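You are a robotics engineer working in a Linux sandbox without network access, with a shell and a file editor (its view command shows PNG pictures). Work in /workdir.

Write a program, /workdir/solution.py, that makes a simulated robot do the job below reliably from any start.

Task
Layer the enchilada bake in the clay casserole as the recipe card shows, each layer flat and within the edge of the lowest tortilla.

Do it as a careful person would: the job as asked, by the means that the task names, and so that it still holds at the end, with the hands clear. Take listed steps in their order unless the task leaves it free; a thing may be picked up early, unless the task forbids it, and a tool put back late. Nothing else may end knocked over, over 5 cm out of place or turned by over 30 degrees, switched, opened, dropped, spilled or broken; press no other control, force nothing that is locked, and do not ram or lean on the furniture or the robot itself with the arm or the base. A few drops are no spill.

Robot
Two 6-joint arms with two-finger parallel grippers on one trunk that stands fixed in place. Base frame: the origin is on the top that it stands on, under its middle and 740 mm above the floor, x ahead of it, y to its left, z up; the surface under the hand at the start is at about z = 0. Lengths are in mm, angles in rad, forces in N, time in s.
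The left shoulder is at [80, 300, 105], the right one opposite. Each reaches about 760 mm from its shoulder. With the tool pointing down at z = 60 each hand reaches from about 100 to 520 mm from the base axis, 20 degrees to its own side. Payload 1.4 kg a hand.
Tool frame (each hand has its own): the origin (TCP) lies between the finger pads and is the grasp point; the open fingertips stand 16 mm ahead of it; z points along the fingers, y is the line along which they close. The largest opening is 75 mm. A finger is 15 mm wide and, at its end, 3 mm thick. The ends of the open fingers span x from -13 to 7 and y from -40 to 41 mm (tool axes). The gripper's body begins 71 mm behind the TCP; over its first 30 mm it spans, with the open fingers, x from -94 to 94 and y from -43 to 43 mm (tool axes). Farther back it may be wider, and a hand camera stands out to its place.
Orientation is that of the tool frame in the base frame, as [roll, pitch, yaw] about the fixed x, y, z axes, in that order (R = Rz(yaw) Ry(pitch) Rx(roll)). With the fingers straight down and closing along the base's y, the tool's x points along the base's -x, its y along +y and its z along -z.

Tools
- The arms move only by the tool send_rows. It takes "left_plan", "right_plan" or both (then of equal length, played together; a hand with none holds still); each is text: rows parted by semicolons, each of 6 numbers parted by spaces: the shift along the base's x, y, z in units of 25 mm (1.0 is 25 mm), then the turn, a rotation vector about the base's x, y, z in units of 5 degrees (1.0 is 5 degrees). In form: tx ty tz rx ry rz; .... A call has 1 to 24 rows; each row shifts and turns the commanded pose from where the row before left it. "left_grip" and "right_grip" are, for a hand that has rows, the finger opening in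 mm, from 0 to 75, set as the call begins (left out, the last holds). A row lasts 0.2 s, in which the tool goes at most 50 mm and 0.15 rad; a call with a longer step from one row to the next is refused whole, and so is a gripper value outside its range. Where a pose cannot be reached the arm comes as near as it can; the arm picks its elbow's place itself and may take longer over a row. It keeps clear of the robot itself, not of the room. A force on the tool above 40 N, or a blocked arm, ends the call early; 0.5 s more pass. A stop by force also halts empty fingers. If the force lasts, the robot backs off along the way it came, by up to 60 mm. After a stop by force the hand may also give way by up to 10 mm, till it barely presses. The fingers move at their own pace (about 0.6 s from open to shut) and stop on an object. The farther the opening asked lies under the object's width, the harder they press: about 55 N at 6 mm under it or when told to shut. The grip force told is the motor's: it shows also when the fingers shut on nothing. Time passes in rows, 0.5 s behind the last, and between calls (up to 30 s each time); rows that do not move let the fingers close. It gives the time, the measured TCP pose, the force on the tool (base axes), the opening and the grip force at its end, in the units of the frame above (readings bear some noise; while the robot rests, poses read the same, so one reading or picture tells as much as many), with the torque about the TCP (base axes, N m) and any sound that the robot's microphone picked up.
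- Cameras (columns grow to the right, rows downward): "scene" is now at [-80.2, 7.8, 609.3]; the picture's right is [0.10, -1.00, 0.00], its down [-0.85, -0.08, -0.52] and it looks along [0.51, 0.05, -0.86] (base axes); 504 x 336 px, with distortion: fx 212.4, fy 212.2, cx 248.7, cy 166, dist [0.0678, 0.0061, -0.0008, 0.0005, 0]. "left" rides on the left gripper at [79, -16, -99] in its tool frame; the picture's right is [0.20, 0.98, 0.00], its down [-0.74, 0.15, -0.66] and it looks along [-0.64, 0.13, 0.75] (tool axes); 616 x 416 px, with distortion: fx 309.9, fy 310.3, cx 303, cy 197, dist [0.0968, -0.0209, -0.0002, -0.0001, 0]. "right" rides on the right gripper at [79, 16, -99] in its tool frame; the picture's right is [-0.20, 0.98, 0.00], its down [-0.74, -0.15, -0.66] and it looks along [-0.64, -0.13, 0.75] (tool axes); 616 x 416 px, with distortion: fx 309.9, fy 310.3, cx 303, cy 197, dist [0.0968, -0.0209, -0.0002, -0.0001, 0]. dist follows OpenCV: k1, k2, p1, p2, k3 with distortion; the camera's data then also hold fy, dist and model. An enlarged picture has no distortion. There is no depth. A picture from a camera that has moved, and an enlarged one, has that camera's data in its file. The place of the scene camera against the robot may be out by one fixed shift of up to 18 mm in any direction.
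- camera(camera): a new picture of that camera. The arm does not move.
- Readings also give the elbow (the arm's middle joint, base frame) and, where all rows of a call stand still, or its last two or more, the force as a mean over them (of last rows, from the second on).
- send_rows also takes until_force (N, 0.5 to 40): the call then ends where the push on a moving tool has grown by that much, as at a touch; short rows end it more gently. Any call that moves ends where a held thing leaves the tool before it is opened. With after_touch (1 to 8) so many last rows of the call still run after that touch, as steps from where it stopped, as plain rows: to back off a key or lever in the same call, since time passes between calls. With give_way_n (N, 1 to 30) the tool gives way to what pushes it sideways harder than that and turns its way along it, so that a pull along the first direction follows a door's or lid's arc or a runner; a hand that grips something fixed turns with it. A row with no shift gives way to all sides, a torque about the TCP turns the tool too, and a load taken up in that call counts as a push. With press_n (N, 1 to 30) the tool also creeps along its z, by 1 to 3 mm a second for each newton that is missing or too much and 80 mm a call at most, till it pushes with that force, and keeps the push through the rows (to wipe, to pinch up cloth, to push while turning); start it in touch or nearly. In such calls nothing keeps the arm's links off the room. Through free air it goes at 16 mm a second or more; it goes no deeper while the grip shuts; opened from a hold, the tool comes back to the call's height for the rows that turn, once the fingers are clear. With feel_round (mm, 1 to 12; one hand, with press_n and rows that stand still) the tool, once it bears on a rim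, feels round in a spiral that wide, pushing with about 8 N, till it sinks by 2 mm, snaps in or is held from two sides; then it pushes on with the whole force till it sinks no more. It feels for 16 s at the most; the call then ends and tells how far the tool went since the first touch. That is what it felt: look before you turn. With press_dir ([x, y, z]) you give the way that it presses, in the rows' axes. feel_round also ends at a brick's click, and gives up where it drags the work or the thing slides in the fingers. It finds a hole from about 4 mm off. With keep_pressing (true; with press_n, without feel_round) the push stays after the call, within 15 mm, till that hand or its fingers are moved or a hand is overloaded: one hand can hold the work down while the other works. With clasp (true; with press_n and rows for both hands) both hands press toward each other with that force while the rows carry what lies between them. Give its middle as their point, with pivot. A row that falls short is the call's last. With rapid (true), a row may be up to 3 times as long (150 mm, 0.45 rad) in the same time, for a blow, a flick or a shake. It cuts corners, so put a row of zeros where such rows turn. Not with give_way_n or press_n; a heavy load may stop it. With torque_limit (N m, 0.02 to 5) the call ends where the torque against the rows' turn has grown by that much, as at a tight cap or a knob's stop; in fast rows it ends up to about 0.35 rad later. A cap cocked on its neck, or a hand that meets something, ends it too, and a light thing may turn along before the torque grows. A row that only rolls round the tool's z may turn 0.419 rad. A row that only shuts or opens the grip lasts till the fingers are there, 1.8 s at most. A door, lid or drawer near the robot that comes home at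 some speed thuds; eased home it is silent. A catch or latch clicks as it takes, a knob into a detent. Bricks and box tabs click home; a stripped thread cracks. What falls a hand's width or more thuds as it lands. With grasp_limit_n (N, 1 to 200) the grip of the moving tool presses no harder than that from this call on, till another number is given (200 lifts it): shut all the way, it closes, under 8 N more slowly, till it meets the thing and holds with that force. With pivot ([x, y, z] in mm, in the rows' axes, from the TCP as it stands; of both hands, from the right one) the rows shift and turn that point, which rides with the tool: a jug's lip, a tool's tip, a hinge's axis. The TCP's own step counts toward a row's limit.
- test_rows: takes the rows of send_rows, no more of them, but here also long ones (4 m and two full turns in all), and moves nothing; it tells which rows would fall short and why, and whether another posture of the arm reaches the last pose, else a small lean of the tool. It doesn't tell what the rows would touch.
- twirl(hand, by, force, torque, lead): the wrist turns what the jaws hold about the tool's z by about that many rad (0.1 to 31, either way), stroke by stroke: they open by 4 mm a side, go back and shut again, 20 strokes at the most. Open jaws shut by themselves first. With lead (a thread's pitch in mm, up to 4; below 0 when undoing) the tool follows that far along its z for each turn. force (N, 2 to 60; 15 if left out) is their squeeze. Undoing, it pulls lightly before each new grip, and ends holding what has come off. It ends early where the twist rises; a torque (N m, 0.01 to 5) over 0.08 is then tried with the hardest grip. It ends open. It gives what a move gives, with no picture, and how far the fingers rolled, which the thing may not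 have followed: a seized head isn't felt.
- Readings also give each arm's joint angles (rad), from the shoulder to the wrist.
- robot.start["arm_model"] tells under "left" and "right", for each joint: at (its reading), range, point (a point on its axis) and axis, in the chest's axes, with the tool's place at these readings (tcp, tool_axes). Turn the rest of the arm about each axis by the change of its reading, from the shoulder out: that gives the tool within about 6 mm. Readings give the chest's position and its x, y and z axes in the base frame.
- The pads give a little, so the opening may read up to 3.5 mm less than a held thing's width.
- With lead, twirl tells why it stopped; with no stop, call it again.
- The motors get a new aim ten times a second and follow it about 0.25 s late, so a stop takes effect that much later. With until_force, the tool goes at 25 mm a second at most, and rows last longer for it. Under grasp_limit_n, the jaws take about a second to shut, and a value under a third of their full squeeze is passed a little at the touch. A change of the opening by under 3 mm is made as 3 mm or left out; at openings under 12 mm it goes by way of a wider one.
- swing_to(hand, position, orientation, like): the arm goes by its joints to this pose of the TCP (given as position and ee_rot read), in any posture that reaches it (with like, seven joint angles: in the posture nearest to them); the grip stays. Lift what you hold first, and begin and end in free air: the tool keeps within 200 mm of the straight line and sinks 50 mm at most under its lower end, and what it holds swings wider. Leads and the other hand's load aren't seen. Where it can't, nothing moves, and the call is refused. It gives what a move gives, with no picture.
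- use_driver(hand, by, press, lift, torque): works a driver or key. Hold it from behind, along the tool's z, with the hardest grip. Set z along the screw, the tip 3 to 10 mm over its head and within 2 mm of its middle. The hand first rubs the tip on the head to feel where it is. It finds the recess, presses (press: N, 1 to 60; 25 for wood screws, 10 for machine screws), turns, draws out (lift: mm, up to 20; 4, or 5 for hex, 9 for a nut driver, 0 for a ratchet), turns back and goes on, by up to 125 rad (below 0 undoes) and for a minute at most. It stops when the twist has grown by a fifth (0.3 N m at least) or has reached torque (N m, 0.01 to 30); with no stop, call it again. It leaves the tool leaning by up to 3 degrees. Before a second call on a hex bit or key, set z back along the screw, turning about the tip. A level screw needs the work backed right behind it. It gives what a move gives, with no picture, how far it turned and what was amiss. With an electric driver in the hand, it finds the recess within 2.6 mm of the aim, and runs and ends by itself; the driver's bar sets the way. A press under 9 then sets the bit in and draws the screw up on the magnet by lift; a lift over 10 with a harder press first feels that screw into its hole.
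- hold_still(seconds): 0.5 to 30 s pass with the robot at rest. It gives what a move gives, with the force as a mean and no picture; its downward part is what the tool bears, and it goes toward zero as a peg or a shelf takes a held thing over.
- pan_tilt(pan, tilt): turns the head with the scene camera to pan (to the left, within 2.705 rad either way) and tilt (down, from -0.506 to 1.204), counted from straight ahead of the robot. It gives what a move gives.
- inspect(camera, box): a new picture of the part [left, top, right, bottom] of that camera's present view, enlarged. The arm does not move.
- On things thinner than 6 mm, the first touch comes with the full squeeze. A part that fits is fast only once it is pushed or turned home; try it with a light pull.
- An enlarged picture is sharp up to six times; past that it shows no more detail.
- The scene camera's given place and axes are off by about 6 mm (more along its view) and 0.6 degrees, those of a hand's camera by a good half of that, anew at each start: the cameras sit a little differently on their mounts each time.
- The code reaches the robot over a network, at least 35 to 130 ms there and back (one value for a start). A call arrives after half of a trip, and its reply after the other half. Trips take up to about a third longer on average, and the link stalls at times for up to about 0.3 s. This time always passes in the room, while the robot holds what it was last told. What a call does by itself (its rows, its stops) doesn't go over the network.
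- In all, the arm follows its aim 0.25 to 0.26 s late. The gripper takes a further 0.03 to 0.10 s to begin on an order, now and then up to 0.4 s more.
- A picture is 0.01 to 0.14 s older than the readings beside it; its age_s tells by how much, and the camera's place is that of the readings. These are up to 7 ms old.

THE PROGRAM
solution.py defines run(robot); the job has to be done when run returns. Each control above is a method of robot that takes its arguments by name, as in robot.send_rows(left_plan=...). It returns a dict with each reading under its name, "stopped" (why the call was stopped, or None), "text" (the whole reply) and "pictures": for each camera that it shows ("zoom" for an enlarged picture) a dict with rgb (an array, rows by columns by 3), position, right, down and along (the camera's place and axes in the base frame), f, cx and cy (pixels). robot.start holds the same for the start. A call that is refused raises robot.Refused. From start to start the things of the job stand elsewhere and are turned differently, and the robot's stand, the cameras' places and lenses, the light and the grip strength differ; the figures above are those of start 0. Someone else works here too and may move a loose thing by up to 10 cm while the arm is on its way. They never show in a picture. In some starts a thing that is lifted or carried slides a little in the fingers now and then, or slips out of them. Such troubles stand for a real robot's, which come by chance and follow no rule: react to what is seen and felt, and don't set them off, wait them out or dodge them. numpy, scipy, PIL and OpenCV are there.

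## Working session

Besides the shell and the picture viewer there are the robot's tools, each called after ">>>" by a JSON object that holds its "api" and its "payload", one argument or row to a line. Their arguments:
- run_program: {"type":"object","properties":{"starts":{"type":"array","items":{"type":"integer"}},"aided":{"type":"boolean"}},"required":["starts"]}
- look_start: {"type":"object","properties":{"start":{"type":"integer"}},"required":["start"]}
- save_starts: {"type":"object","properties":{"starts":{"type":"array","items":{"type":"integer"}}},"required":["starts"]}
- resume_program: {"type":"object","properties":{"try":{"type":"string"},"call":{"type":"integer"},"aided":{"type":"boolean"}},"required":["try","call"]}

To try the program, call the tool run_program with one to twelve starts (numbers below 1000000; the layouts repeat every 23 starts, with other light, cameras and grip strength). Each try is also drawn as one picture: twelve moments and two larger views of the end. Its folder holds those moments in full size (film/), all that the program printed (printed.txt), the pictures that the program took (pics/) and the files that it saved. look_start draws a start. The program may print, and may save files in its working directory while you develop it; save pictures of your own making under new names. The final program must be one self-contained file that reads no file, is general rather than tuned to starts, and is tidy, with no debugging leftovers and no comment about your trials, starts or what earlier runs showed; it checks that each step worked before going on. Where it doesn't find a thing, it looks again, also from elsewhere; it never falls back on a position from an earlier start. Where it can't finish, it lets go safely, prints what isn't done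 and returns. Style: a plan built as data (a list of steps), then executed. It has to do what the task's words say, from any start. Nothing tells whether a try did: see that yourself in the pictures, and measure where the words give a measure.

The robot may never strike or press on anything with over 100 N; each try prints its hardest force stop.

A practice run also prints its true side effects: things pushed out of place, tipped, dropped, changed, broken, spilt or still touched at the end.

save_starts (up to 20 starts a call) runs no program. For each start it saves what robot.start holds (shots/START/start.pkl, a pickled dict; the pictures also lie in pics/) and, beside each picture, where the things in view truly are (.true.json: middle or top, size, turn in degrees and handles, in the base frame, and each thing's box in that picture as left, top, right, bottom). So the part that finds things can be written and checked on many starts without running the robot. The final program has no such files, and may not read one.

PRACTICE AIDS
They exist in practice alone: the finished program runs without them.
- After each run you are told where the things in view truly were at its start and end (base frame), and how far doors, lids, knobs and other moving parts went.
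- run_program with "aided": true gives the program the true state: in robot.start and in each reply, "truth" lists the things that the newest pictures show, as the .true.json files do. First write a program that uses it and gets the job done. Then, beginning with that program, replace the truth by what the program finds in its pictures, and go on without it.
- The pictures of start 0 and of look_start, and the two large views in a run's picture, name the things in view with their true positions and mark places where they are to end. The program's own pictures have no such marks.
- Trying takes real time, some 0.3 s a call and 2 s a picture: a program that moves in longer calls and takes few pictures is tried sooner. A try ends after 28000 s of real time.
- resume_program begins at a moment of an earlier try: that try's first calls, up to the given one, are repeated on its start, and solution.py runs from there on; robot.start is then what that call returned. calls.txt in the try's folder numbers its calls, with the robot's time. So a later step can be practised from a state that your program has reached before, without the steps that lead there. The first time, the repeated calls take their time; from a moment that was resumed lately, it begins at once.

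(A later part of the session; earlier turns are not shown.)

```bash
cd /workdir; cat src/p3*.py src/p4*.py
```

```text
# -------------------------------------------------------------------------------------- motion

class Stopped(Trouble):
    """A move ended early."""


class NoRoom(Trouble):
    """A move can't be planned."""


class Slipped(Trouble):
    """What the fingers held is gone."""


def eased(count):
    """Shares of a move, row by row, that begin and end gently."""
    t = np.arange(1, count + 1) / count
    return t - 0.6 * np.sin(2 * np.pi * t) / (2 * np.pi)


def pose_step(a, b):
    """The shift and the turn from one pose to the next, in the base's axes."""
    turn = Rotation.from_matrix(b[:3, :3] @ a[:3, :3].T).as_rotvec()
    return place_of(b) - place_of(a), turn


def between(a, b, shares):
    move, turn = pose_step(a, b)
    return np.array([make_pose(place_of(a) + share * move, Rotation.from_rotvec(share * turn).as_matrix() @ a[:3, :3])
                     for share in shares])


class Arm:
    """Moves one arm to true poses, making up for its errors and its joints' friction."""

    FRICTION = np.array([0.005, 0.012, 0.011, 0.008, 0.008, 0.007])
    LEVER = np.array([350, 400, 350, 240, 170, 45])

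    def __init__(self, robot, name):
        self.robot, self.name, self.side = robot, name, SIDES[name]
        self.base = arm_base(self.side)
        self.read(robot.start)
        self.aim, self.shots = self.joints, []
        self.lags = np.array([-self.FRICTION, self.FRICTION])
        self.model = Calibration(self.side, self.joints, robot.start["pictures"][name])

    def read(self, reply):
        axes = Rotation.from_euler("xyz", reply[f"{self.name}_ee_rot"]).as_matrix()
        self.joints = solve_joints(self.side, make_pose(reply[f"{self.name}_position"], axes))
        if np.isnan(self.joints).any():
            self.joints = np.delete(reply[f"{self.name}_joint angles"], 2)
        self.opening = float(reply[f"{self.name}_gripper_width"])
        self.squeeze = float(reply[f"{self.name}_gripper_force"])

    @property
    def pose(self):
        return self.model.tool(self.joints)

    @property
    def tip(self):
        return tip_of(self.pose)

    def send(self, aims, grip=None, **options):
        aims = np.clip(aims, JOINT_RANGE[:, 0] + 0.004, JOINT_RANGE[:, 1] - 0.004)
        poses = tool_pose(self.side, np.r_[[self.aim], aims])
        rows = []
        for a, b in zip(poses, poses[1:]):
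            move, turn = pose_step(a, b)
            parts = int(max(norm(move) / 48, norm(turn) / 0.145)) + 1
            rows += [" ".join(f"{v:.4f}" for v in np.r_[move / 25, np.degrees(turn) / 5] / parts)] * parts
        if grip is not None:
            options[f"{self.name}_grip"] = float(grip)
        for first in range(0, len(rows), 24):
            options[f"{self.name}_plan"] = ";".join(rows[first:first + 24])
            try:
                reply = self.robot.send_rows(**options)
            except self.robot.Refused as refusal:
                self.aim = self.joints
                raise Stopped(refusal) from refusal
            self.read(reply)
            if reply["stopped"]:
                self.aim = self.joints
                raise (Slipped if "left the tool" in reply["stopped"] else Stopped)(reply["stopped"])
            if "out of reach" in reply["text"]:
                self.aim = self.joints
                raise Stopped(f"the {self.name} arm fell short")
        self.aim = aims[-1]

    def friction(self):
        """The joints' mean lag behind their aims, and what friction adds to it either way."""
        return self.lags.mean(0), np.maximum((self.lags[1] - self.lags[0]) / 2, self.FRICTION / 2)

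    def follow(self, path, **options):
        """Goes through these joint angles, a row each, aiming past them by the friction."""
        if np.isnan(path).any():
            raise Trouble(f"the {self.name} arm does not reach there")
        mean, friction = self.friction()
        load = np.clip((self.aim - self.joints - mean) / friction, -1, 1)
        aims = []
        for q, step in zip(path, np.diff(np.r_[[self.joints], path], axis=0)):
            load = np.clip(load + step / 0.0015, -1, 1)
            aims.append(q + mean + load * friction)
        self.send(np.array(aims), **options)

    def glide(self, *poses, pace=15.0, pause=0, **options):
        """Goes in straight lines through the poses, at about pace mm a row, and pauses for some rows."""
        corners = [self.pose, *poses]
        lengths = [max(norm(move), 200 * norm(turn), 1e-6) for move, turn in map(pose_step, corners, corners[1:])]
        ends = np.cumsum(lengths)
        way = []
        for gone in eased(int(ends[-1] // pace) + 1) * ends[-1]:
            leg = min(np.searchsorted(ends, gone), len(poses) - 1)
            way.extend(between(corners[leg], corners[leg + 1], [1 - (ends[leg] - gone) / lengths[leg]]))
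        self.follow(self.model.joints(np.array(way + pause * way[-1:])), **options)

    def joint_path(self, start, end, pace):
        change = end - start
        fine = tool_pose(self.side, np.linspace(start, end, 20))
        length = norm(np.diff(place_of(fine), axis=0)).sum()
        turn = sum(norm(pose_step(a, b)[1]) for a, b in zip(fine, fine[1:]))
        count = int(max(length / pace, max(turn, abs(change).max()) * 280 / pace)) + 1
        return start + eased(count)[:, None] * change

    def swing(self, stations, pace=28.0, **options):
        """Goes by its joints through the stations, in free air, and learns how far they lag."""
        stations = [self.joints, *stations]
        self.follow(np.concatenate([self.joint_path(a, b, pace) for a, b in zip(stations, stations[1:])]), **options)
        moved = np.outer([-1, 1], stations[-1] - stations[-2]) > 0.08
        self.lags += 0.25 * moved * np.clip(self.aim - self.joints - self.lags, -0.012, 0.012)

    def settle(self, pose, within=1.5, tries=3, lower=0.0):
        """Nudges the joints that friction has left short of the pose; the tips may stay that much lower."""
        goal = self.model.joints(pose)
        mean, friction = self.friction()
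        for _ in range(tries):
            off = self.tip - tip_of(pose)
            if norm(off - np.clip(off[Z], -lower, 0) * UP) < within:
                return
            short = goal - self.joints
            way = np.sign(short)
            push = np.clip((self.aim - self.joints - mean) * way, 0.9 * friction, 2.2 * friction)
            nudge = (abs(short) * self.LEVER > 0.45 * within) * (goal + mean + way * push - self.aim)
            self.send(self.aim + np.outer([0.5, 1, 1, 1], nudge))

    def creep(self, pose, pace=6.0, **leeway):
        self.glide(pose, pace=pace, pause=1)
        self.settle(pose, **leeway)

    def grip(self, opening, **options):
        self.send([self.aim] * 2, grip=opening, **options)

    def look(self):
        self.send([self.aim])
        picture = self.robot.camera(camera=self.name)["pictures"][self.name]
        self.model.move_on(self.joints)
        self.shots = self.shots[-29:] + [Shot(picture["rgb"], self.joints, self.model.free_view(self.opening))]
        return self.shots[-1]


# -------------------------------------------------------------------------------------- seeing

TABLE = vector(np.arange(60, 760, 20)[:, None], np.arange(-860, 861, 20), TOPPING_THICKNESS)


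@dataclass(eq=False)
class Sighting:
    kind: Kind
    centre: np.ndarray
    pixel: np.ndarray
    yaw: float
    score: float
    lie: Lie = None

    def points(self):
        """Points all over the thing's face."""
        x, y = grid(*[np.arange(-26, 26.5)] * 2)
        return carry(shift(self.centre) @ spin(Z, self.yaw), vector(x, y, 0)[self.kind.covers(x, y)])


class TopView:
    """A shot redrawn on a plane: for each cell its place and its colour, and whether it is seen."""

    def __init__(self, model, shot, centre, half, step, flattest=0.35, slope=(0, 0, 0)):
        self.model, self.shot, self.camera, self.step = model, shot, model.camera(shot.joints), step
        self.eye = place_of(self.camera)
        cells = np.arange(-(half // step), half // step + 1) * step
        x, y = cells[:, None], cells[None, :]
        self.places = centre + vector(x, y, x * slope[X] + y * slope[Y])
        pixels = np.clip(model.project(self.camera, self.places), -9, 9999).astype(np.float32)
        rays = self.eye - self.places
        self.seen = lookup(shot.free, pixels) & (rays[..., Z] > flattest * norm(rays))
        self.rgb = cv2.remap(np.float32(shot.rgb), pixels, None, cv2.INTER_LINEAR)

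    def channel(self, tint):
        return tinted(self.rgb, tint)

    def disc(self, radius):
        return cv2.getStructuringElement(cv2.MORPH_ELLIPSE, (2 * int(radius / self.step) + 1,) * 2)

    def shows_well(self, points, margin=22):
        """Which of the points are seen from near and from above, with all that lies round them."""
        rays = self.eye - self.places
        well = np.uint8(self.seen & (norm(rays) < 380) & (rays[..., Z] > 0.6 * norm(rays)))
        well = cv2.erode(well, self.disc(margin), borderType=cv2.BORDER_CONSTANT, borderValue=0)
        return lookup(well > 0, (points - self.places[0, 0])[..., 1::-1] / self.step)

    def smoothed(self, image, blur):
        seen = np.float32(self.seen)
        total, weight = (cv2.GaussianBlur(part, (0, 0), blur / self.step) for part in (image * seen, seen))
        return total / (weight + 1e-6)

    def slopes(self, tint, blur, faint):
        """The way in which the tint grows at each cell; about 1 long at any edge that is more than faint."""
        image = self.channel(tint)
        detail = self.smoothed(image, blur) - self.smoothed(image, 4 * blur)
        slopes = np.array(np.gradient(detail)) * 3.5 * blur / self.step
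        return np.float32(slopes * self.seen / (maximum_filter(np.hypot(*slopes), 3) + faint))

    def match(self, slopes, covers, size, yaw, fewest):
        """For each cell, how well the edges about it fit the shape; less where under that share of it shows."""
        half = int(size / self.step) + 4
        fine = (np.arange(-3 * half - 1, 3 * half + 2) / 3) * self.step
        x, y = fine[:, None], fine[None, :]
        shape = np.float32(covers(x * np.cos(yaw) + y * np.sin(yaw), y * np.cos(yaw) - x * np.sin(yaw)))
        edges = np.array(np.gradient(cv2.GaussianBlur(shape, (0, 0), 1.8)[1::3, 1::3]))
        fit, shown = (sum(cv2.filter2D(image, -1, kernel, borderType=cv2.BORDER_CONSTANT) for image, kernel in pairs)
                      for pairs in (zip(slopes, edges), [(np.float32(self.seen), np.hypot(*edges))]))
        return fit / np.maximum(shown, fewest * np.hypot(*edges).sum())

    def greenness(self, kind):
        """For each cell, how much of what lies about it is as green as this kind of thing."""
        green = np.uint8(self.seen & (self.channel(GREEN) > self.shot.plain_green + kind.greener[0]))
        green = cv2.morphologyEx(cv2.medianBlur(green, 3), cv2.MORPH_CLOSE, self.disc(0.7 * kind.radius))
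        blur = 0.55 * kind.radius / self.step
        return cv2.GaussianBlur(np.float32(green), (0, 0), blur, borderType=cv2.BORDER_CONSTANT)

    def find(self, kind, least, fewest=0.8, yaws=None):
        """The things of this kind that show here, the clearest first."""
        if yaws is None or not kind.face:
            yaws = np.radians(np.arange(0, 360, 12)) if kind.face else [0.0]
        if kind is JALAPENO:
            scores = self.greenness(kind)[None]
        else:
            slopes = self.slopes(kind.tint, 0.9 * self.step, 0.25 if kind in SHEETS else 0.08)
            scores = np.array([self.match(slopes, kind.covers, kind.radius, yaw, fewest) for yaw in yaws])
        score = scores.max(0)
        peaks = (score > least) & (score == maximum_filter(score, int(kind.radius / self.step) * 2 + 1))
        sightings = []
        for i, j in np.argwhere(peaks[1:-1, 1:-1]) + 1:
            turn = scores[:, i, j].argmax()
            between_cells = vector(summit(*scores[turn, i - 1:i + 2, j]), summit(*scores[turn, i, j - 1:j + 2]), 0)
            centre = self.places[i, j] + self.step * between_cells
            sightings.append(Sighting(kind, centre, self.model.project(self.camera, centre[None])[0],
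                                      yaws[turn], score[i, j]))
        return sorted(sightings, key=lambda sighting: -sighting.score)


def summit(before, at, after):
    """Where the parabola through three evenly spaced values peaks, counted from the middle one."""
    return float(np.clip((after - before) / (4 * at - 2 * before - 2 * after + 1e-9), -0.5, 0.5))


def tints_at(model, shot, tint, points):
    """The tint in which a shot shows these points; NaN where it doesn't show them."""
    pixels = model.project(model.camera(shot.joints), points) + 0.5
    index = np.clip(pixels, 0, model.lens.size - 1).astype(int)
    return np.where(lookup(shot.free, pixels), tinted(shot.rgb[index[..., 1], index[..., 0]], tint), np.nan)


def ring_tint(model, shot, tint, centre, radius, percentile=50):
    values = tints_at(model, shot, tint, ring(centre, radius, 36))
    return np.nanpercentile(values, percentile) if np.isfinite(values).any() else np.nan


def looks_right(model, shot, sighting):
    """Whether a sighting has the hue of its kind; a jalapeno ring is found by its hue in the first place."""
    low, high = sighting.kind.greener
    green = ring_tint(model, shot, GREEN, sighting.centre, 35 if sighting.kind in SHEETS else 7)
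    return sighting.kind == JALAPENO or low < green - shot.plain_green < high


def share_shown(model, shot, landmark, flattest=0.4):
    """How much of a landmark's outline the shot should show."""
    camera, outline = model.camera(shot.joints), landmark.outline(model.state)
    rays = place_of(camera) - outline
    return (lookup(shot.free, model.project(camera, outline)) & (rays[:, Z] > flattest * norm(rays))).mean()


def follow_rounds(model, shot):
    """Fits the round things that should be in view; gives those that turn out not to be there."""
    shares = {landmark: share_shown(model, shot, landmark) for landmark in model.known(*ROUNDS)}
    shown = [landmark for landmark in shares if shares[landmark] > 0.2]
    before = model.state, model.covariance
    model.fit_rounds(shot, shown)
    missed = [landmark for landmark in shown if landmark.support < 0.35]
    if missed:
        model.state, model.covariance = before
        model.fit_rounds(shot, [landmark for landmark in shown if landmark not in missed])
    return [landmark for landmark in missed if shares[landmark] > 0.5]


def sight_rounds(model, shot):
    """The casserole and the sheets that a shot shows, the clearest first."""
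    eye = place_of(model.camera(shot.joints))
    high = TopView(model, shot, at_height(eye, DISH.height), 500, 6, 0.4)
    low = TopView(model, shot, at_height(eye, TORTILLA.height), 480, 4, 0.4)
    dishes = [s for s in high.find(DISH, 0.36, 0.6)
              if ring_tint(model, shot, RED, s.centre, DISH.radius - RIM_WIDTH / 2) > 0.44]
    sheets = [s for kind in SHEETS for s in low.find(kind, 0.28, 0.6)
              if ring_tint(model, shot, RED, s.centre, 0.8 * kind.radius) < 0.55 and looks_right(model, shot, s)]
    return dishes[:1] + sorted(sheets, key=lambda s: -s.score)


def spot_rounds(model, shot, rough=False):
    """Brings the round things' landmarks up to date with a shot; rough is for an arm not yet calibrated."""
    sightings = sight_rounds(model, shot)
    again = {model.nearest(sighting.kind, sighting.centre, 45): sighting.pixel for sighting in sightings[::-1]}
    again.pop(None, None)
    if rough and again:
        model.fit_points(shot, list(again), list(again.values()), 6.0)
    for landmark in follow_rounds(model, shot):
        model.drop(landmark)
    for sighting in sightings:
        kind = sighting.kind
        centre = model.locate(shot, sighting.pixel, kind.height)
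        if any(norm(model.centre(other) - centre) < 0.7 * (kind.radius + other.kind.radius)
               for other in model.known(*ROUNDS)):
            continue
        before = model.state, model.covariance
        landmark = model.add(kind, centre)
        model.fit_rounds(shot, [landmark], (16, 8, 4, 3))
        if landmark.support < (0.55 if kind is DISH else 0.7):
            model.drop(landmark)
            model.state, model.covariance = before


def fine_lines(model, shot, centre):
    """How clearly thin dark lines show about a place, such as an onion's rings."""
    lines = cv2.morphologyEx(shot.channel((0.4, 0.4, 0.2)), cv2.MORPH_BLACKHAT, np.ones((5, 5), np.uint8))
    points = np.concatenate([ring(centre, radius, 24) for radius in (2, 4, 6, 8)])
    return np.percentile(map_coordinates(lines, model.project(model.camera(shot.joints), points).T[::-1], order=0), 90)


def convinces(model, shot, sighting):
    """Whether a sighting is enough to believe in a new topping; most faces are paler than what lies round them."""
    kind, centre = sighting.kind, sighting.centre
    if not kind.face:
        return sighting.score > 0.42
    paler = ring_tint(model, shot, PALE, centre, 7, 60) - ring_tint(model, shot, PALE, centre, kind.radius + 8, 80)
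    if kind is ONION and paler > -0.12 and fine_lines(model, shot, centre) > 0.05:
        return True
    return paler > 0.04 and sighting.score > (0.44 if kind is ONION else 0.35)


def find_slate(model, shot, centre, radius):
    """The dark slate about a place, as a corner: for both edges, the heading into it and how far off they run."""
    around = np.concatenate([ring(np.zeros(3), radius + out, 48) for out in (4, 9, 14, 20, 26)])
    slate = np.nan_to_num(np.sign(0.28 - tints_at(model, shot, WARM, centre + around)))
    if (slate > 0).sum() < 8:
        return np.zeros(2), np.full(2, 99.0)
    headings, edges = np.radians(np.arange(0, 360, 3)), np.arange(-56.0, 50)
    beyond = np.float32(1 + np.tanh(((level(headings) @ around.T)[:, None] - edges[:, None]) / 2))
    score = (beyond * np.float32(slate)) @ np.roll(beyond, -30, 0).transpose(0, 2, 1)
    turn, *offs = np.unravel_index(score.argmax(), score.shape)
    headings = headings[turn] + np.array([0, np.pi / 2])
    to_eye = place_of(model.camera(shot.joints)) - centre
    return headings, edges[offs] + SLATE_HEIGHT * np.maximum(-level(headings) @ to_eye / to_eye[Z], 0)


def find_lie(model, shot, sighting):
    """How a topping lies: on the table, on the slate, or leaning on the slate's edge."""
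    kind = sighting.kind
    headings, edges = find_slate(model, shot, at_height(sighting.centre, SLATE_HEIGHT), kind.radius)
    uphill, edge = headings[edges.argmax()], edges.max()
    if edges.min() > 0:
        uphill, edge = bearing(edges @ level(headings)), norm(edges)
    along = (sighting.points() - sighting.centre) @ level(uphill)
    if edge < along.mean() + 1.5:
        return Lie(uphill, edge, 0.0, TOPPING_THICKNESS + SLATE_HEIGHT)
    tilts = np.radians(np.arange(40, 5, -1))
    reaches = SLATE_HEIGHT / np.tan(tilts) + TOPPING_THICKNESS * np.sin(tilts) + along.min() * np.cos(tilts)
    tilt = np.interp(edge, reaches, tilts)
    tilt *= SLATE_HEIGHT / np.sin(tilt) < np.ptp(along) + 1
    return Lie(uphill, edge, tilt, TOPPING_THICKNESS * np.cos(tilt) - along.min() * np.sin(tilt))


def set_on(model, shot, sighting, lie):
    """The sighting, moved to the middle of the topping's face if it lies like that."""
    depth = 0 if sighting.kind.face else TOPPING_THICKNESS / 2 * lie.normal
    centre = model.locate(shot, sighting.pixel, (lie.height * UP - depth)[Z]) + depth
    return replace(sighting, centre=centre, lie=lie)


def face_pixel(model, shot, sighting):
    return model.project(model.camera(shot.joints), sighting.centre[None])[0]


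def sight_toppings(model, shot, room, centre, half):
    """The toppings that a shot shows about a place, each at the height of what it lies on."""
    view = TopView(model, shot, at_height(centre, TOPPING_THICKNESS + SLATE_HEIGHT / 2), half, 1.5, 0.3)
    view.seen &= room.open_table(view.places, view.eye)
    sightings = []
    for sighting in sorted((s for kind in TOPPINGS for s in view.find(kind, 0.29)), key=lambda s: -s.score):
        if (looks_right(model, shot, sighting) and all(norm(s.centre - sighting.centre) > 22 for s in sightings)
                and (sighting.score > 0.33 or convinces(model, shot, sighting))):
            for _ in range(2):
                sighting = set_on(model, shot, sighting, find_lie(model, shot, sighting))
            sightings.append(sighting)
    return view, sightings


def spot_toppings(model, shot, room, centre, half):
    """Brings the toppings' landmarks about a place up to date with a shot."""
    view, sightings = sight_toppings(model, shot, room, centre, half)
    room.looks += view.shows_well(TABLE)
    seen = {}
    for landmark in model.known(*TOPPINGS):
        place = model.centre(landmark)
        same = next((s for s in sightings if s.kind is landmark.kind and norm((s.centre - place)[:2]) < 22), None)
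        if view.shows_well(place) and not (same and abs(same.lie.height - landmark.lie.height) < 2.5):
            model.drop(landmark)
            landmark = same and model.add(same.kind, same.centre, 1.0)
        if same:
            sightings.remove(same)
            seen[landmark] = same
    for sighting in sightings:
        ray = view.eye - sighting.centre
        if ray[Z] > 0.45 * norm(ray) and convinces(model, shot, sighting):
            seen[model.add(sighting.kind, sighting.centre, 1.0)] = sighting
    for landmark, sighting in seen.items():
        if landmark.lie is None or view.shows_well(sighting.centre):
            landmark.yaw, landmark.lie = sighting.yaw, sighting.lie
    if seen:
        model.fit_points(shot, list(seen), [face_pixel(model, shot, sighting) for sighting in seen.values()], 2.0)


def follow_topping(model, shot, topping):
    """Fits a known topping in a close and slanting shot; False where the shot shows that it has gone."""
    kind, centre, lie = topping.kind, model.centre(topping), topping.lie
    view = TopView(model, shot, centre, 60, 1.5, 0.15, lie.slope * bool(kind.face))
    for sighting in view.find(kind, 0.17 if lie.on_stack else 0.27, yaws=topping.yaw + np.radians([-12, 0, 12])):
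        if norm(sighting.centre - centre) < 24 and looks_right(model, shot, sighting):
            pixel = sighting.pixel if kind.face else face_pixel(model, shot, set_on(model, shot, sighting, lie))
            model.fit_points(shot, [topping], [pixel], 3.0)
            return True
    ray = view.eye - centre
    return min(ray @ lie.normal, ray[Z]) < 0.35 * norm(ray)


def sheet_on_top(model, shot, kind, dish, stack):
    """Whether the stack's top has the colour of this kind of sheet, judged against the casserole's rim."""
    rim = ring_tint(model, shot, RED, dish, DISH.radius - RIM_WIDTH / 2)
    top = np.median([ring_tint(model, shot, RED, stack, radius) for radius in (12, 22, 32, 42)])
    return 0.1 < rim - top < 0.38 if kind is TORTILLA else rim - top > 0.32


def sight_on_cheese(model, shot, room, kind, stack):
    """The toppings of a kind that lie in the casserole, where they are bluer or darker than the cheese."""
    top = stack + TOPPING_THICKNESS * UP
    kind = replace(kind, tint=(0, -2, 2.5) if kind.face else (-1, 0, 0))
    cheese = min(ring_tint(model, shot, BLUE, top, radius, 25) for radius in (10, 25, 40))
    view, sightings = TopView(model, shot, top, 120, 1.5), []
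    view.seen &= ~room.hides(view.places, view.eye)
    for sighting in view.find(kind, 0.31 if kind == MUSHROOM else 0.39):
        if kind.face:
            bluer = ring_tint(model, shot, BLUE, sighting.centre, 7) - cheese
            right = bluer > 0.09 and looks_right(model, shot, sighting)
        else:
            right = ring_tint(model, shot, GREEN, sighting.centre, 11.5, 70) > shot.plain_green + kind.greener[0]
        if right and room.in_dish(sighting.centre) and all(norm(s.centre - sighting.centre) > 22 for s in sightings):
            sightings.append(sighting)
    return sightings


def lie_at_edge(face, stack):
    """How a topping lies at the stack's edge: level on the stack or on the floor, and hanging outward in between."""
    underside = face[Z] - TOPPING_THICKNESS
    tilt = np.clip(min(stack[Z] - underside, underside - DISH_FLOOR) / 25, 0, 0.5)
    return Lie(bearing(stack - face), -np.inf, tilt, face[Z], max(underside + 2, DISH_FLOOR))


def spot_stray(model, shot, sighting, stack):
    """Brings up to date the landmark of a topping at the stack's edge, whose height only a second view tells."""
    drop = stack[Z] - DISH_FLOOR
    guess = model.locate(shot, sighting.pixel, stack[Z] + TOPPING_THICKNESS - drop / 2)
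    stray = model.nearest(sighting.kind, guess, 26) or model.add(sighting.kind, guess, 1 + drop / 3)
    stray.yaw, stray.lie = sighting.yaw, lie_at_edge(model.centre(stray), stack)
    follow_topping(model, shot, stray)
    stray.lie = lie_at_edge(model.centre(stray), stack)


def find_slats(model, shots, landmark, about=None):
    """The heading of the slats under a sheet, and how far to the left of its middle a gap runs."""
    centre, pitch = model.centre(landmark), SLAT_PITCH[landmark.kind]
    headings = np.radians(np.arange(-90, 90, 0.5))
    across = level(headings + np.pi / 2)[:, :2].T
    waves = np.array([1, 2, 3]) * 2j * np.pi / pitch
    echoes = aligned = 0
    for shot in shots:
        view = TopView(model, shot, at_height(centre, SLAT_HEIGHT), 122, 1.5, 0.5)
        slopes = np.array(np.gradient(2 * view.smoothed(view.channel(BRIGHT), 1.2)))
        slopes *= view.seen / (maximum_filter(np.hypot(*slopes), 7) + 0.1)
        usable = (np.hypot(*slopes) > 0.2) & (norm(view.places - centre) < 122)
        for sheet in model.known(*SHEETS):
            usable &= norm(view.places - model.centre(sheet)) > sheet.kind.radius + 5
        top, slopes = view.places[usable], slopes[:, usable].T
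        foot = top + (top - view.eye) * SLAT_HEIGHT / (view.eye[Z] - SLAT_HEIGHT)
        top, foot = ((points - centre)[:, :2] @ across for points in (top, foot))
        rise = slopes @ across
        slat = np.where(rise > 0, np.minimum(top, foot) - SLAT_WIDTH / 2, np.maximum(top, foot) + SLAT_WIDTH / 2)
        weight = rise**16 / norm(slopes)[:, None]**12
        echoes = echoes + np.array([(weight * np.exp(wave * slat)).sum(0) for wave in waves])
        aligned = aligned + weight.sum(0)
    gaps = np.arange(-pitch / 2, pitch / 2, 0.25)
    score = (echoes.T @ np.exp(-np.outer(waves, gaps + pitch / 2))).real
    square = (aligned[:180] + aligned[180:]).argmax()
    merit = score.max(1) if about is None else abs(np.cos(headings - about))
    best = max(square, square + 180, key=lambda i: merit[i])
    return headings[best], gaps[score[best].argmax()]


def contrast(views, room, tint, inner, *outers):
    """For each row of points, how steadily the tint is higher at the inner ones than at all the outer ones."""
    votes = []
    for model, shot in views:
        values = tints_at(model, shot, tint, np.array([inner, *outers]))
        vote = np.tanh((values[0] - np.maximum(values[1], np.fmax.reduce(values[1:]))) / 0.12)
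        eye = place_of(model.camera(shot.joints))
        votes.append(np.where((norm(inner - eye) > 750) | room.hides(inner, eye) | room.in_dish(inner), np.nan, vote))
    votes = np.concatenate(votes, -1)
    return np.nansum(votes, -1) / (np.isfinite(votes).sum(-1) + inner.shape[-2])


def find_card(views, room):
    """The pose of the middle of the recipe card's lower edge, from its border and its nine round pictures."""
    def border(inset):
        side, upright = CARD_WIDTH / 2 - inset, np.linspace(12, 200, 8)
        return np.r_[vector(0, side, upright), vector(0, -side, upright), vector(0, np.linspace(-200, 200, 14), inset)]

    def pictures(radius):
        column, row, angle = grid([106, -29, -163], [60, 147, 235], np.radians(np.arange(0, 360, 60)))
        return vector(0, column + radius * np.cos(angle), row + radius * np.sin(angle))

    best, sweeps = np.array([550.0, 0.0, 0.0]), [(12, (18, 36, 0), 9), (6, (3, 3, 4), 6), (2, (3, 4, 3), 4)]
    if room.card is not None:
        best, sweeps = at_height(place_of(room.card), bearing(room.card[:3, X])), sweeps[1:]
    room = replace(room, card=None)
    for step, counts, margin in sweeps:
        options = best + np.transpose(grid(*(np.arange(-n, n + 1) for n in counts))) * step * np.array([1, 1, 0.004])
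        poses = shift(at_height(options, 0)) @ spin(Z, options[:, 2])
        faces = poses @ spin(Y, CARD_LEAN)
        score = contrast(views, room, PALE, carry(faces, border(margin)), carry(faces, border(-margin)))
        score += 2 * contrast(views, room, WARM, *(carry(faces, pictures(33 + out)) for out in (-margin, margin)))
        best = options[score.argmax()]
    return poses[score.argmax()], score.max() / 3


def find_wall(views, room, start, end, outward):
    """How far outward from the line between two points the wooden top ends, and how clear that is."""
    distances = np.arange(0, 650, 3.0)
    lines = np.linspace(start, end, 30) + distances[:, None, None] * outward
    score = contrast(views, room, WARM, *(lines + beyond * outward for beyond in (-9, 9, 60, 150, 280)))
    score = np.convolve(score, np.ones(5) / 5, "same")
    return distances[score.argmax()], score.max()
```

```bash
cd /workdir; cat src/p5*.py src/p6*.py
```

```text
# ------------------------------------------------------------------------------------ planning

def outside(*beyond):
    """The distance from a box, given how far a point lies beyond each of its sides; below 0 inside."""
    return np.sqrt((np.maximum(beyond, 0)**2).sum(0)) + np.minimum(np.max(beyond, 0), 0)


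@dataclass
class Room:
    """What the arms have to keep clear of: the casserole, the card, the walls, the low things and each other."""
    arms: list
    dish: np.ndarray = None
    card: np.ndarray = None
    back_wall: float = np.inf
    right_wall: float = -np.inf
    racks: list = field(default_factory=list)
    looks: np.ndarray = field(default_factory=lambda: np.zeros(TABLE.shape[:2]))

    def on_card(self, points):
        """Points in the card's frame: x into its face, z up along it."""
        face = self.card @ spin(Y, CARD_LEAN)
        return (points - place_of(face)) @ face[:3, :3]

    def distance(self, points):
        """How far each point is from the nearest tall thing, below 0 inside it."""
        gaps = [self.back_wall - points[..., X], points[..., Y] - self.right_wall]
        if self.dish is not None:
            out = norm(points[..., :2] - self.dish[:2])
            inner = np.interp(points[..., Z], [DISH_FLOOR, DISH.height], [DISH_FLOOR_RADIUS, DISH.radius - RIM_WIDTH])
            gaps.append(outside(np.maximum(inner - out, out - DISH.radius), points[..., Z] - DISH.height))
        if self.card is not None:
            local = self.on_card(points)
            before, past = -local[..., X], abs(local[..., Y]) - CARD_WIDTH / 2
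            over = points[..., Z] - CARD_HEIGHT * np.cos(CARD_LEAN)
            gaps += [outside(abs(before + 8) - 8, past, over), outside(before, past + CARD_OVERHANG, over)]
        return np.min(gaps, 0)

    def headroom(self, points):
        """How far each point is from the slate, the racks and the toppings."""
        mounds = self.racks + [(arm.model.centre(m), m.kind.radius) for arm in self.arms
                               for m in arm.model.known(*TOPPINGS)]
        gap = points[..., Z] - SLATE_HEIGHT
        near = points[..., Z] < 60
        low = points[near]
        gap[near] = np.min([gap[near], *(np.maximum(norm(low[:, :2] - top[:2]) - radius, low[:, Z] - top[Z])
                                         for top, radius in mounds)], 0)
        return gap

    def in_dish(self, points):
        return norm(points[..., :2] - (np.inf if self.dish is None else self.dish[:2])) < DISH.radius - RIM_WIDTH

    def hides(self, points, eye):
        """Which of the points can't be seen from there for the card or the casserole."""
        hidden = np.zeros(np.broadcast_shapes(points.shape, eye.shape)[:-1], bool)
        if self.card is not None:
            near, far = self.on_card(eye), self.on_card(points)
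            crossing = far + (near - far) * far[..., :1] / (far[..., :1] - near[..., :1] + 1e-9)
            within = (abs(crossing[..., Y]) < CARD_WIDTH / 2 + 6) & (crossing[..., Z] < CARD_HEIGHT)
            hidden |= within & (far[..., X] > -3) & (near[..., X] < 0)
        if self.dish is not None:
            crossing = points + (eye - points) * (DISH.height - points[..., 2:]) / (eye[..., 2:] - points[..., 2:])
            behind = np.where(self.in_dish(points), ~self.in_dish(crossing),
                              norm(crossing[..., :2] - self.dish[:2]) < DISH.radius)
            hidden |= behind & (points[..., Z] < DISH.height)
        return hidden

    def open_table(self, points, eye):
        """Which of the points lie on a part of the table that can be seen from there."""
        off_racks = np.all([norm(points[..., :2] - top[:2]) > radius for top, radius in self.racks], 0)
        return (self.distance(points) > 0) & ~self.hides(points, eye) & ~self.in_dish(points) & off_racks

    def clearance(self, arm, q, opening, low=False, load=None):
        """How much room the arm has at each set of joint readings, in mm; below 0 where it can't go.

        With low, the fingers may be down among the low things, and the hand close over them. load
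        holds points of what hangs from the fingertips.
        """
        result = np.full(q.shape[:-1], -np.inf)
        within = joint_room(q) > 0
        q = q[within]
        links = arm.model.links(q)
        fingers, body = (carry(links[-1], points) for points in hand_shape(arm.side, opening))
        if load is not None:
            body = np.concatenate([body, tip_of(links[-1])[:, None] + load], 1)
        hand, balls = np.concatenate([fingers, body], 1), housings(links)
        gaps = [self.distance(hand).min(1), (self.distance(balls) - HOUSING_RADII).min(1),
                (self.headroom(body) + SLATE_HEIGHT if low else self.headroom(hand)).min(1),
                self_clearance(arm.side, q, opening),
                250 * joint_room(q), 70 * (q[:, 2] - ELBOW_LEAST)]
        for other in self.arms:
            if other is not arm:
                spine = place_of(np.array(arm_links(other.side, other.joints)))
                gaps += [from_segment(np.concatenate([body, balls], 1), a, b).min(1) - girth
                         for a, b, girth in zip(spine, spine[1:], (90, 110, 120, 160))]
        result[within] = np.min(gaps, 0)
        return result

    def pose_clearance(self, arm, poses, opening, low=False, load=None):
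        return self.clearance(arm, arm.model.joints(poses), opening, low, load)


def raised(poses, height):
    return shift(UP * height) @ poses


def stance(arm, heading, reach, height, pitch):
    """Joint angles that hold the fingertips straight out from the shoulder."""
    return arm.model.joints(tip_pose(at_height(arm.base + np.asarray(reach)[..., None] * level(heading), height),
                                     heading, np.radians(pitch)))


def route(arm, room, goal, opening, load=None):
    """Stations on a short and clear way to these joint angles."""
    if joint_room(goal) < 0:
        raise NoRoom(f"the {arm.name} arm does not reach there")
    ends = np.array([arm.joints, goal])
    wanted = min(18, room.clearance(arm, ends, opening, load=load).min() - 2)
    if room.clearance(arm, np.linspace(*ends, 24), opening, load=load).min() >= wanted:
        return [goal]
    heading, posture, roll = grid(-arm.side * np.linspace(*ends[:, 0], 3), range(3), [*ends[:, 5], 0])
    hubs = stance(arm, heading, *np.array([[260, 205, 68], [340, 185, 72], [210, 150, 82]])[posture].T)
    hubs[:, 5] = roll
    above = [arm.model.joints(raised(arm.model.tool(ends), height)) for height in (30, 75)]
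    stations = np.concatenate([*above, hubs])
    stations = np.r_[ends, stations[room.clearance(arm, stations, opening, load=load) >= wanted]]
    a, b = np.triu_indices(len(stations), 1)
    clear = room.clearance(arm, np.linspace(stations[a], stations[b], 14), opening, load=load).min(0)
    costs = np.zeros((len(stations),) * 2)
    costs[a, b] = np.where(clear >= min(wanted, 6),
                           0.5 + norm(stations[a] - stations[b]) + 0.4 * np.maximum(wanted - clear, 0), 0)
    onward = dijkstra(costs, directed=False, indices=1, return_predecessors=True)[1]
    if onward[0] < 0:
        raise NoRoom(f"the {arm.name} arm has no clear way")
    way = [onward[0]]
    while way[-1] != 1:
        way.append(onward[way[-1]])
    return list(stations[way])


def viewpoint(arm, room, points, distance, unlike):
    """Joint angles from which the hand camera has a steep, open view of the points, unlike some earlier ones."""
    centre = points.mean(0)
    width, height = arm.model.lens.size
    turn, pitch, roll, column, far = grid(np.radians([-70, -35, 0, 35, 70]), np.radians(np.arange(45, 110, 9)),
                                          np.radians(np.arange(-108, 109, 24)), np.linspace(0.2, 0.8, 5), [1, 1.3, 1.6])
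    tools = tip_pose(np.zeros(3), bearing(centre - arm.base) + turn, pitch, roll)
    cameras = tools @ arm.model.mounted()
    spots = np.c_[column * width, (0.2 + 0.4 * abs(column - 0.5)) * height]
    rays = np.einsum("nij,nj->ni", cameras[:, :3, :3], arm.model.lens.rays(spots))
    eyes = centre - (far * distance)[:, None] * rays
    poses = shift(eyes - place_of(cameras)) @ tools
    joints = arm.model.joints(poses)
    usable = room.clearance(arm, joints, 0) > 22
    if not usable.any():
        raise NoRoom(f"the {arm.name} camera can't get a view")
    shown = lookup(arm.model.free_view(0), arm.model.project(poses[usable] @ arm.model.mounted(), points))
    shown &= ~room.hides(points, eyes[usable, None])
    joints = joints[usable]
    score = 2 * shown.mean(-1) - 2 * rays[usable, Z] - 0.8 * far[usable] - 0.12 * norm(joints - arm.joints)
    for earlier in unlike:
        score += 0.6 * np.minimum(norm(joints - earlier), 1.0)
    return joints[score.argmax()]


def resting(arm, room):
    """Joint angles at which the arm is drawn in and turned out of the other one's way."""
    options = stance(arm, arm.side * np.radians(np.arange(45, -20, -5)), 215, 160, 76)
    return options[np.minimum(room.clearance(arm, options, arm.opening), 22).argmax()]


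# ------------------------------------------------------------------------------------ handling

FINGER_LEAN = np.radians(19)
SHEET_OPENING, UNDER_SHEET, SLIDE_UNDER, SHEET_FORCE = 35.0, 10.5, 6.0, 200.0
PAD_WIDTH, PINCH_MARGIN, PINCH_FORCE, PINCH_PLAY = 12.0, 9.0, 4.5, 4.5
FINGERS_OVER_FLOOR, ABOVE_TOPPING, ABOVE_STACK = 1.0, 45.0, 55.0
SPOT_RING, SHEET_SPRING = 33.0, 2.0
LET_GO_ABOVE = 13.0  # the sauced sheets squirt away from under the lightest push, so nothing is pressed down


@dataclass
class Hold:
    """How the hand stands to a thing; each field may also be a row of choices.

    offset leads from the thing's middle to the fingertips: along the heading, to its left, and up.
    """
    offset: np.ndarray
    heading: np.ndarray
    pitch: np.ndarray
    roll: np.ndarray
    opening: np.ndarray

    def __getitem__(self, index):
        return Hold(*(part[index] for part in vars(self).values()))

    def turned(self, heading, pitch):
        same = np.ones_like(heading)
        return Hold(np.outer(same, self.offset), heading, pitch, same * self.roll, same * self.opening)

    def pose(self, centre, ahead=0.0, up=0.0, out=0.0):
        """The tool's pose, shifted ahead and up, and drawn back along the fingers by out."""
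        offset = self.offset + vector(ahead - out * np.cos(self.pitch), 0, up + out * np.sin(self.pitch))
        lean = FINGER_LEAN * abs(np.sin(self.roll))
        return shift(centre) @ spin(Z, self.heading) @ tip_pose(offset, 0, self.pitch, self.roll, lean)

    def above(self, centre, height):
        return self.pose(centre, -0.7 * height * np.cos(self.pitch), height)


def finger_ends(poses, opening):
    """Points on the last 30 mm of both fingers."""
    finger = np.r_[FINGER_OUTLINE[1:6], subdivide(FINGER_OUTLINE[1:6], 4), [[-18, 5, 1]]]
    return np.concatenate([carry(poses @ shift(vector(0, sign * opening / 2, 0)), on_finger(finger, sign, 0))
                           for sign in (-1, 1)], -2)


def beside(points, top, radius):
    """How far the points keep from a low round thing, for each row of them."""
    return np.maximum(norm(points[..., :2] - top[:2]) - radius, 3 * (points[..., Z] - top[Z])).min(-1)


def awkward(arm, holds, place):
    """From 0 where the fingers point away from the shoulder to 1 where they point back at it."""
    return np.sin((holds.heading - bearing(place - arm.base)) / 2)**2


def crowding(clear):
    return 5 * np.exp(-np.maximum(clear, 0) / 9)


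def cheapest(holds, cost, usable, what):
    if not usable.any():
        raise NoRoom(f"there is no room to {what}")
    best = np.where(usable, cost, np.inf).argmin()
    return holds[best], cost[best]


def edge_holds(model, sheet):
    """Ways to take a sheet by its edge, with one finger over it and one under it."""
    heading, aside, pitch, roll = grid(np.radians(np.arange(0, 360, 5)), np.arange(-15, 16, 3.0),
                                       np.radians(np.arange(49, 70, 4)), [-np.pi / 2, np.pi / 2])
    spokes = sheet.outline(model.state) - model.centre(sheet)
    radius = np.interp(heading + np.pi - aside / sheet.kind.radius, bearing(spokes), norm(spokes), period=2 * np.pi)
    opening = np.maximum(SHEET_OPENING, (UNDER_SHEET + 4) / np.cos(pitch))
    lower = vector((UNDER_SHEET - 0.5) / np.tan(pitch) - 2 - np.sqrt(radius**2 - aside**2), aside, -UNDER_SHEET)
    return Hold(lower + opening[:, None] / 2 * vector(np.sin(pitch), 0, np.cos(pitch)), heading, pitch, roll, opening)


def room_in_rack(model, sheet, slats, holds):
    """How far the fingers keep from the slats and from the other sheets as they go in and shut."""
    centre, pitch, (heading, gap) = model.centre(sheet), SLAT_PITCH[sheet.kind], slats
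    points = np.concatenate([finger_ends(holds.pose(centre, ahead), opening) for ahead, opening
                             in ((-SLIDE_UNDER, holds.opening), (0, holds.opening), (0, SHEET_THICKNESS))], -2)
    off_gap = abs(((points - centre) @ level(heading + np.pi / 2) - gap + pitch / 2) % pitch - pitch / 2)
    gaps = [np.maximum((pitch - SLAT_WIDTH) / 2 - off_gap, 3 * (points[..., Z] - SLAT_HEIGHT)).min(-1)]
    return np.min(gaps + [beside(points, model.centre(other) + UP, other.kind.radius)
                          for other in model.known(*SHEETS) if other is not sheet], 0)


def choose_edge(arm, room, sheet, slats, stack):
    """The best way to take a sheet off its rack, among those in which it can also be laid on the stack.

    In a steep grip a sheet may turn a little, which matters most for a tortilla that has to match the lowest.
    """
    centre = arm.model.centre(sheet)
    holds = edge_holds(arm.model, sheet)
    holds = holds[joint_room(arm.model.joints(holds.pose(centre))) > 0]
    spare = room_in_rack(arm.model, sheet, slats, holds)
    holds, spare = holds[spare > 1.5], spare[spare > 1.5]
    way = np.array([holds.pose(centre), holds.pose(centre, -SLIDE_UNDER, 20, 28)])
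    clear = room.pose_clearance(arm, way, SHEET_OPENING, low=True).min(0)
    leeway = 2.5 if sheet.kind is TORTILLA and stack[Z] > DISH_FLOOR else 7
    cost = (abs(holds.offset[:, Y]) / 15 + abs(np.degrees(holds.pitch) - 57) / leeway
            + awkward(arm, holds, centre) + crowding(clear) - 0.6 * np.minimum(spare, 6))
    for roll in np.unique(holds.roll):
        typical = Hold(vector(20 - sheet.kind.radius, 0, 9), 0, 0, roll, SHEET_OPENING)
        try:
            cost[holds.roll == roll] += choose_trailing(arm, room, sheet.kind, typical, stack, 10)[1]
        except NoRoom:
            clear[holds.roll == roll] = 0
    return cheapest(holds, cost, clear > 7, f"take the {sheet.kind.name}")[0]


def peeling(arm, room, kind, hold, centre):
    """Poses that lift a sheet off its rack, tipping the hand over no more than the wrist needs."""
    poses = []
    for part in np.linspace(0.1, 1, 8):
        pitches = hold.pitch + np.radians(np.arange(0, 70, 2))
        holds = hold.turned(np.full_like(pitches, hold.heading), pitches)
        options = holds.pose(centre, 40 * part, 2 * kind.radius * part)
        usable = room.pose_clearance(arm, options, SHEET_THICKNESS, low=True) > 9
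        if not usable.any():
            break
        hold = holds[usable.argmax()]
        poses.append(options[usable.argmax()])
    return poses or [hold.pose(centre, up=20)]


def hanging(kind):
    """Points round the room that a thing takes up under the fingertips."""
    if kind in TOPPINGS:
        return ring(-6 * UP, kind.radius + 4, 8)
    return np.r_[ring((20 - kind.radius) * UP, kind.radius, 8), ring((15 - 2 * kind.radius) * UP, 30, 6)]


def trailing(kind, hold, stack):
    """Poses that bring a hanging sheet over the stack, set its far edge down and draw it out flat."""
    free, sunk = kind.radius - hold.offset[..., X], DISH.height - stack[Z]
    over_rim = free + max(sunk + 9, 16)
    if kind is TORTILLA and sunk > 28:  # it would fold under on the casserole's floor, unless drawn in over the rim
        way = [(free + 43, over_rim), (free + 43, over_rim - 28), (free - 4, over_rim - 54), (free - 44, 64), (34, 32)]
    else:
        way = [(free - 7, free - 4), (0.58 * free - 10, 0.62 * free - 9)]
    return np.array([hold.pose(stack, ahead, up) for ahead, up in [(free - 22, over_rim), *way, (8, 11), (0, 0)]])


def choose_trailing(arm, room, kind, hold, stack, least=2):
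    """The best way to lay a sheet on the stack, and its cost."""
    turn, pitch = grid(np.radians(np.arange(-120, 121, 6)), np.radians(np.arange(46, 75, 4)))
    holds = hold.turned(bearing(stack - arm.base) + turn, pitch)
    way = np.r_[trailing(kind, holds, stack), [holds.pose(stack, out=27), holds.pose(stack, up=50, out=34)]]
    clear = room.pose_clearance(arm, way, 12, low=True).min(0)
    cost = abs(turn) / 2 + abs(np.degrees(pitch) - 58) / 7 + crowding(clear)
    return cheapest(holds, cost, clear > least, f"lay the {kind.name}")


def pinches(kind, turns):
    """For each turn of the heading from a topping's own x: the best place for the pads, its width, and how unsure."""
    cells = np.arange(-26, 26.1, 0.5)
    pad, best = int(PAD_WIDTH), []
    for turn in turns:
        points = vector(cells[:, None], cells[None, :], 0) @ spin(Z, turn)[:3, :3].T
        shape = kind.covers(points[..., X], points[..., Y])
        faces, touches, slants = [], [], []
        for sign in (-1, 1):
            profile = sliding_window_view(np.where(shape, sign * cells, -30).max(1), 2 * pad + 1)
            faces.append(profile.max(1))
            touching = profile > faces[-1][:, None] - 0.8
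            touches.append((touching * cells[52 - pad:53 + pad]).sum(1) / touching.sum(1))
            slants.append(abs(np.gradient(gaussian_filter(faces[-1], 2), 0.5)))
        ahead, width = cells[pad:-pad], faces[0] + faces[1]
        off_middle = abs(ahead - cells @ shape.sum(1) / shape.sum())
        unsure = abs(touches[0] - touches[1]) / 8 + off_middle / 12 + np.minimum(slants[0] + slants[1], 3)
        unsure = uniform_filter1d(np.where(width > 12, unsure, 9), 13)
        i = unsure.argmin()
        near = slice(max(i - 8, 0), i + 9)
        left, right = faces[1][near].max(), faces[0][near].max()
        best.append((ahead[i], (left - right) / 2, left + right, unsure[i]))
    return np.transpose(best)


def leans(lie, heading):
    """A topping's tilt up along a heading, and across it."""
    return lie.tilt * np.cos(heading - lie.uphill), lie.tilt * abs(np.sin(heading - lie.uphill))


def choose_pinch(arm, room, topping, laid):
    """The best way to take a topping between the fingertips; laid are the places of those on the stack."""
    model, kind, lie = arm.model, topping.kind, topping.lie
    centre, headings = model.centre(topping), np.radians(np.arange(0, 360, 5))
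    which, pitch, short = grid(range(len(headings)), np.radians(np.r_[42:50:1.5, 52:91:4]), [0, 0.5, 1])
    ahead, aside, width, unsure = pinches(kind, headings - topping.yaw)[:, which]
    rise, sway = leans(lie, headings[which])
    ahead += TOPPING_THICKNESS / 2 * np.sin(rise)
    depth = np.minimum(TOPPING_THICKNESS - ahead * np.tan(rise), centre[Z]) - FINGERS_OVER_FLOOR
    flat = np.interp(np.degrees(pitch + rise), [46, 56, 72, 90], [1, 0.45, 0.1, 0])  # flat fingers must reach well past
    offset = vector(ahead - 1.5 + flat * (15.5 - 10 * short), aside, 5.6 * np.cos(pitch) - depth)
    holds = Hold(offset, headings[which], pitch, 0 * pitch, width + 2 * PINCH_MARGIN)
    points = finger_ends(holds.pose(centre), holds.opening)
    over_step = (points - centre) @ level(lie.uphill) > lie.edge - 3
    shallower = np.maximum(over_step * (lie.step + FINGERS_OVER_FLOOR - points[..., Z]), 0).max(-1)
    holds.offset[:, Z] += shallower
    way = np.array([holds.pose(centre), holds.above(centre, ABOVE_TOPPING)])
    clear = room.pose_clearance(arm, way, 60, low=True).min(0)
    others = [(model.centre(other), other.kind.radius) for other in model.known(*TOPPINGS) if other is not topping]
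    others += room.racks + [(place, kind.radius) for place in laid]
    spare = np.min([beside(points, *other) for other in others], 0)
    cost = (unsure * (1.5 + flat * (1.5 + 3 * short)) + short * flat + abs(np.degrees(pitch + rise) - 72) / 15
            + (np.degrees(sway) / 7)**2 + shallower / 1.5 + awkward(arm, holds, centre) / 2
            + crowding(clear) - np.minimum(spare, 8) / 4)
    return cheapest(holds, cost, clear > 3, f"take the {kind.name}")[0]


def as_if_level(hold, topping, tip_from_middle):
    """How a topping is held, told as if it lay level, and a little lower for what stays unsure of its tilt."""
    rise, sway = leans(topping.lie, hold.heading)
    offset = tip_from_middle @ (spin(Z, hold.heading) @ spin(Y, -rise))[:3, :3]
    offset[Y] = hold.offset[Y]
    offset[Z] += topping.kind.radius * (sway + topping.lie.tilt / 4)
    return replace(hold, offset=offset, pitch=hold.pitch + rise)


def free_spots(heading, laid):
    """Where the next topping may go, from the stack's middle: a triangle's corners, else where most room is left."""
    spots = np.r_[SPOT_RING * level(heading + np.radians([0, 120, 240])), ring(np.zeros(3), SPOT_RING + 2, 24)]
    gaps = norm(spots[:, None] - np.reshape(laid, (-1, 3))).min(1, initial=np.inf)
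    return spots[:3][gaps[:3] > 45] if gaps[:3].max() > 45 else spots[[gaps.argmax()]]


def choose_setting(arm, room, kind, hold, spot, lengthwise):
    """The best way to set a topping down with its face at the spot, tilted as little as can be.

    At the heading lengthwise, a slice lies along the stack's edge, where it keeps the next tortilla from sagging.
    """
    heading, tilt = grid(np.radians(np.arange(0, 360, 6)), np.radians(np.arange(-24, 25, 3)))
    holds = hold.turned(heading, hold.pitch + tilt)
    holds.offset[:, Z] += LET_GO_ABOVE + 0.8 * kind.radius * abs(np.sin(tilt))
    way = np.array([holds.pose(spot), holds.above(spot, ABOVE_STACK / 2), holds.above(spot, ABOVE_STACK)])
    clear = room.pose_clearance(arm, way, hold.opening, low=True).min(0)
    cost = (abs(np.degrees(tilt)) / 6 + awkward(arm, holds, spot) + crowding(clear)
            + 3 * bool(kind.face) * np.sin(heading - lengthwise)**2)
    return cheapest(holds, cost, clear > 5, f"set the {kind.name} down")
```

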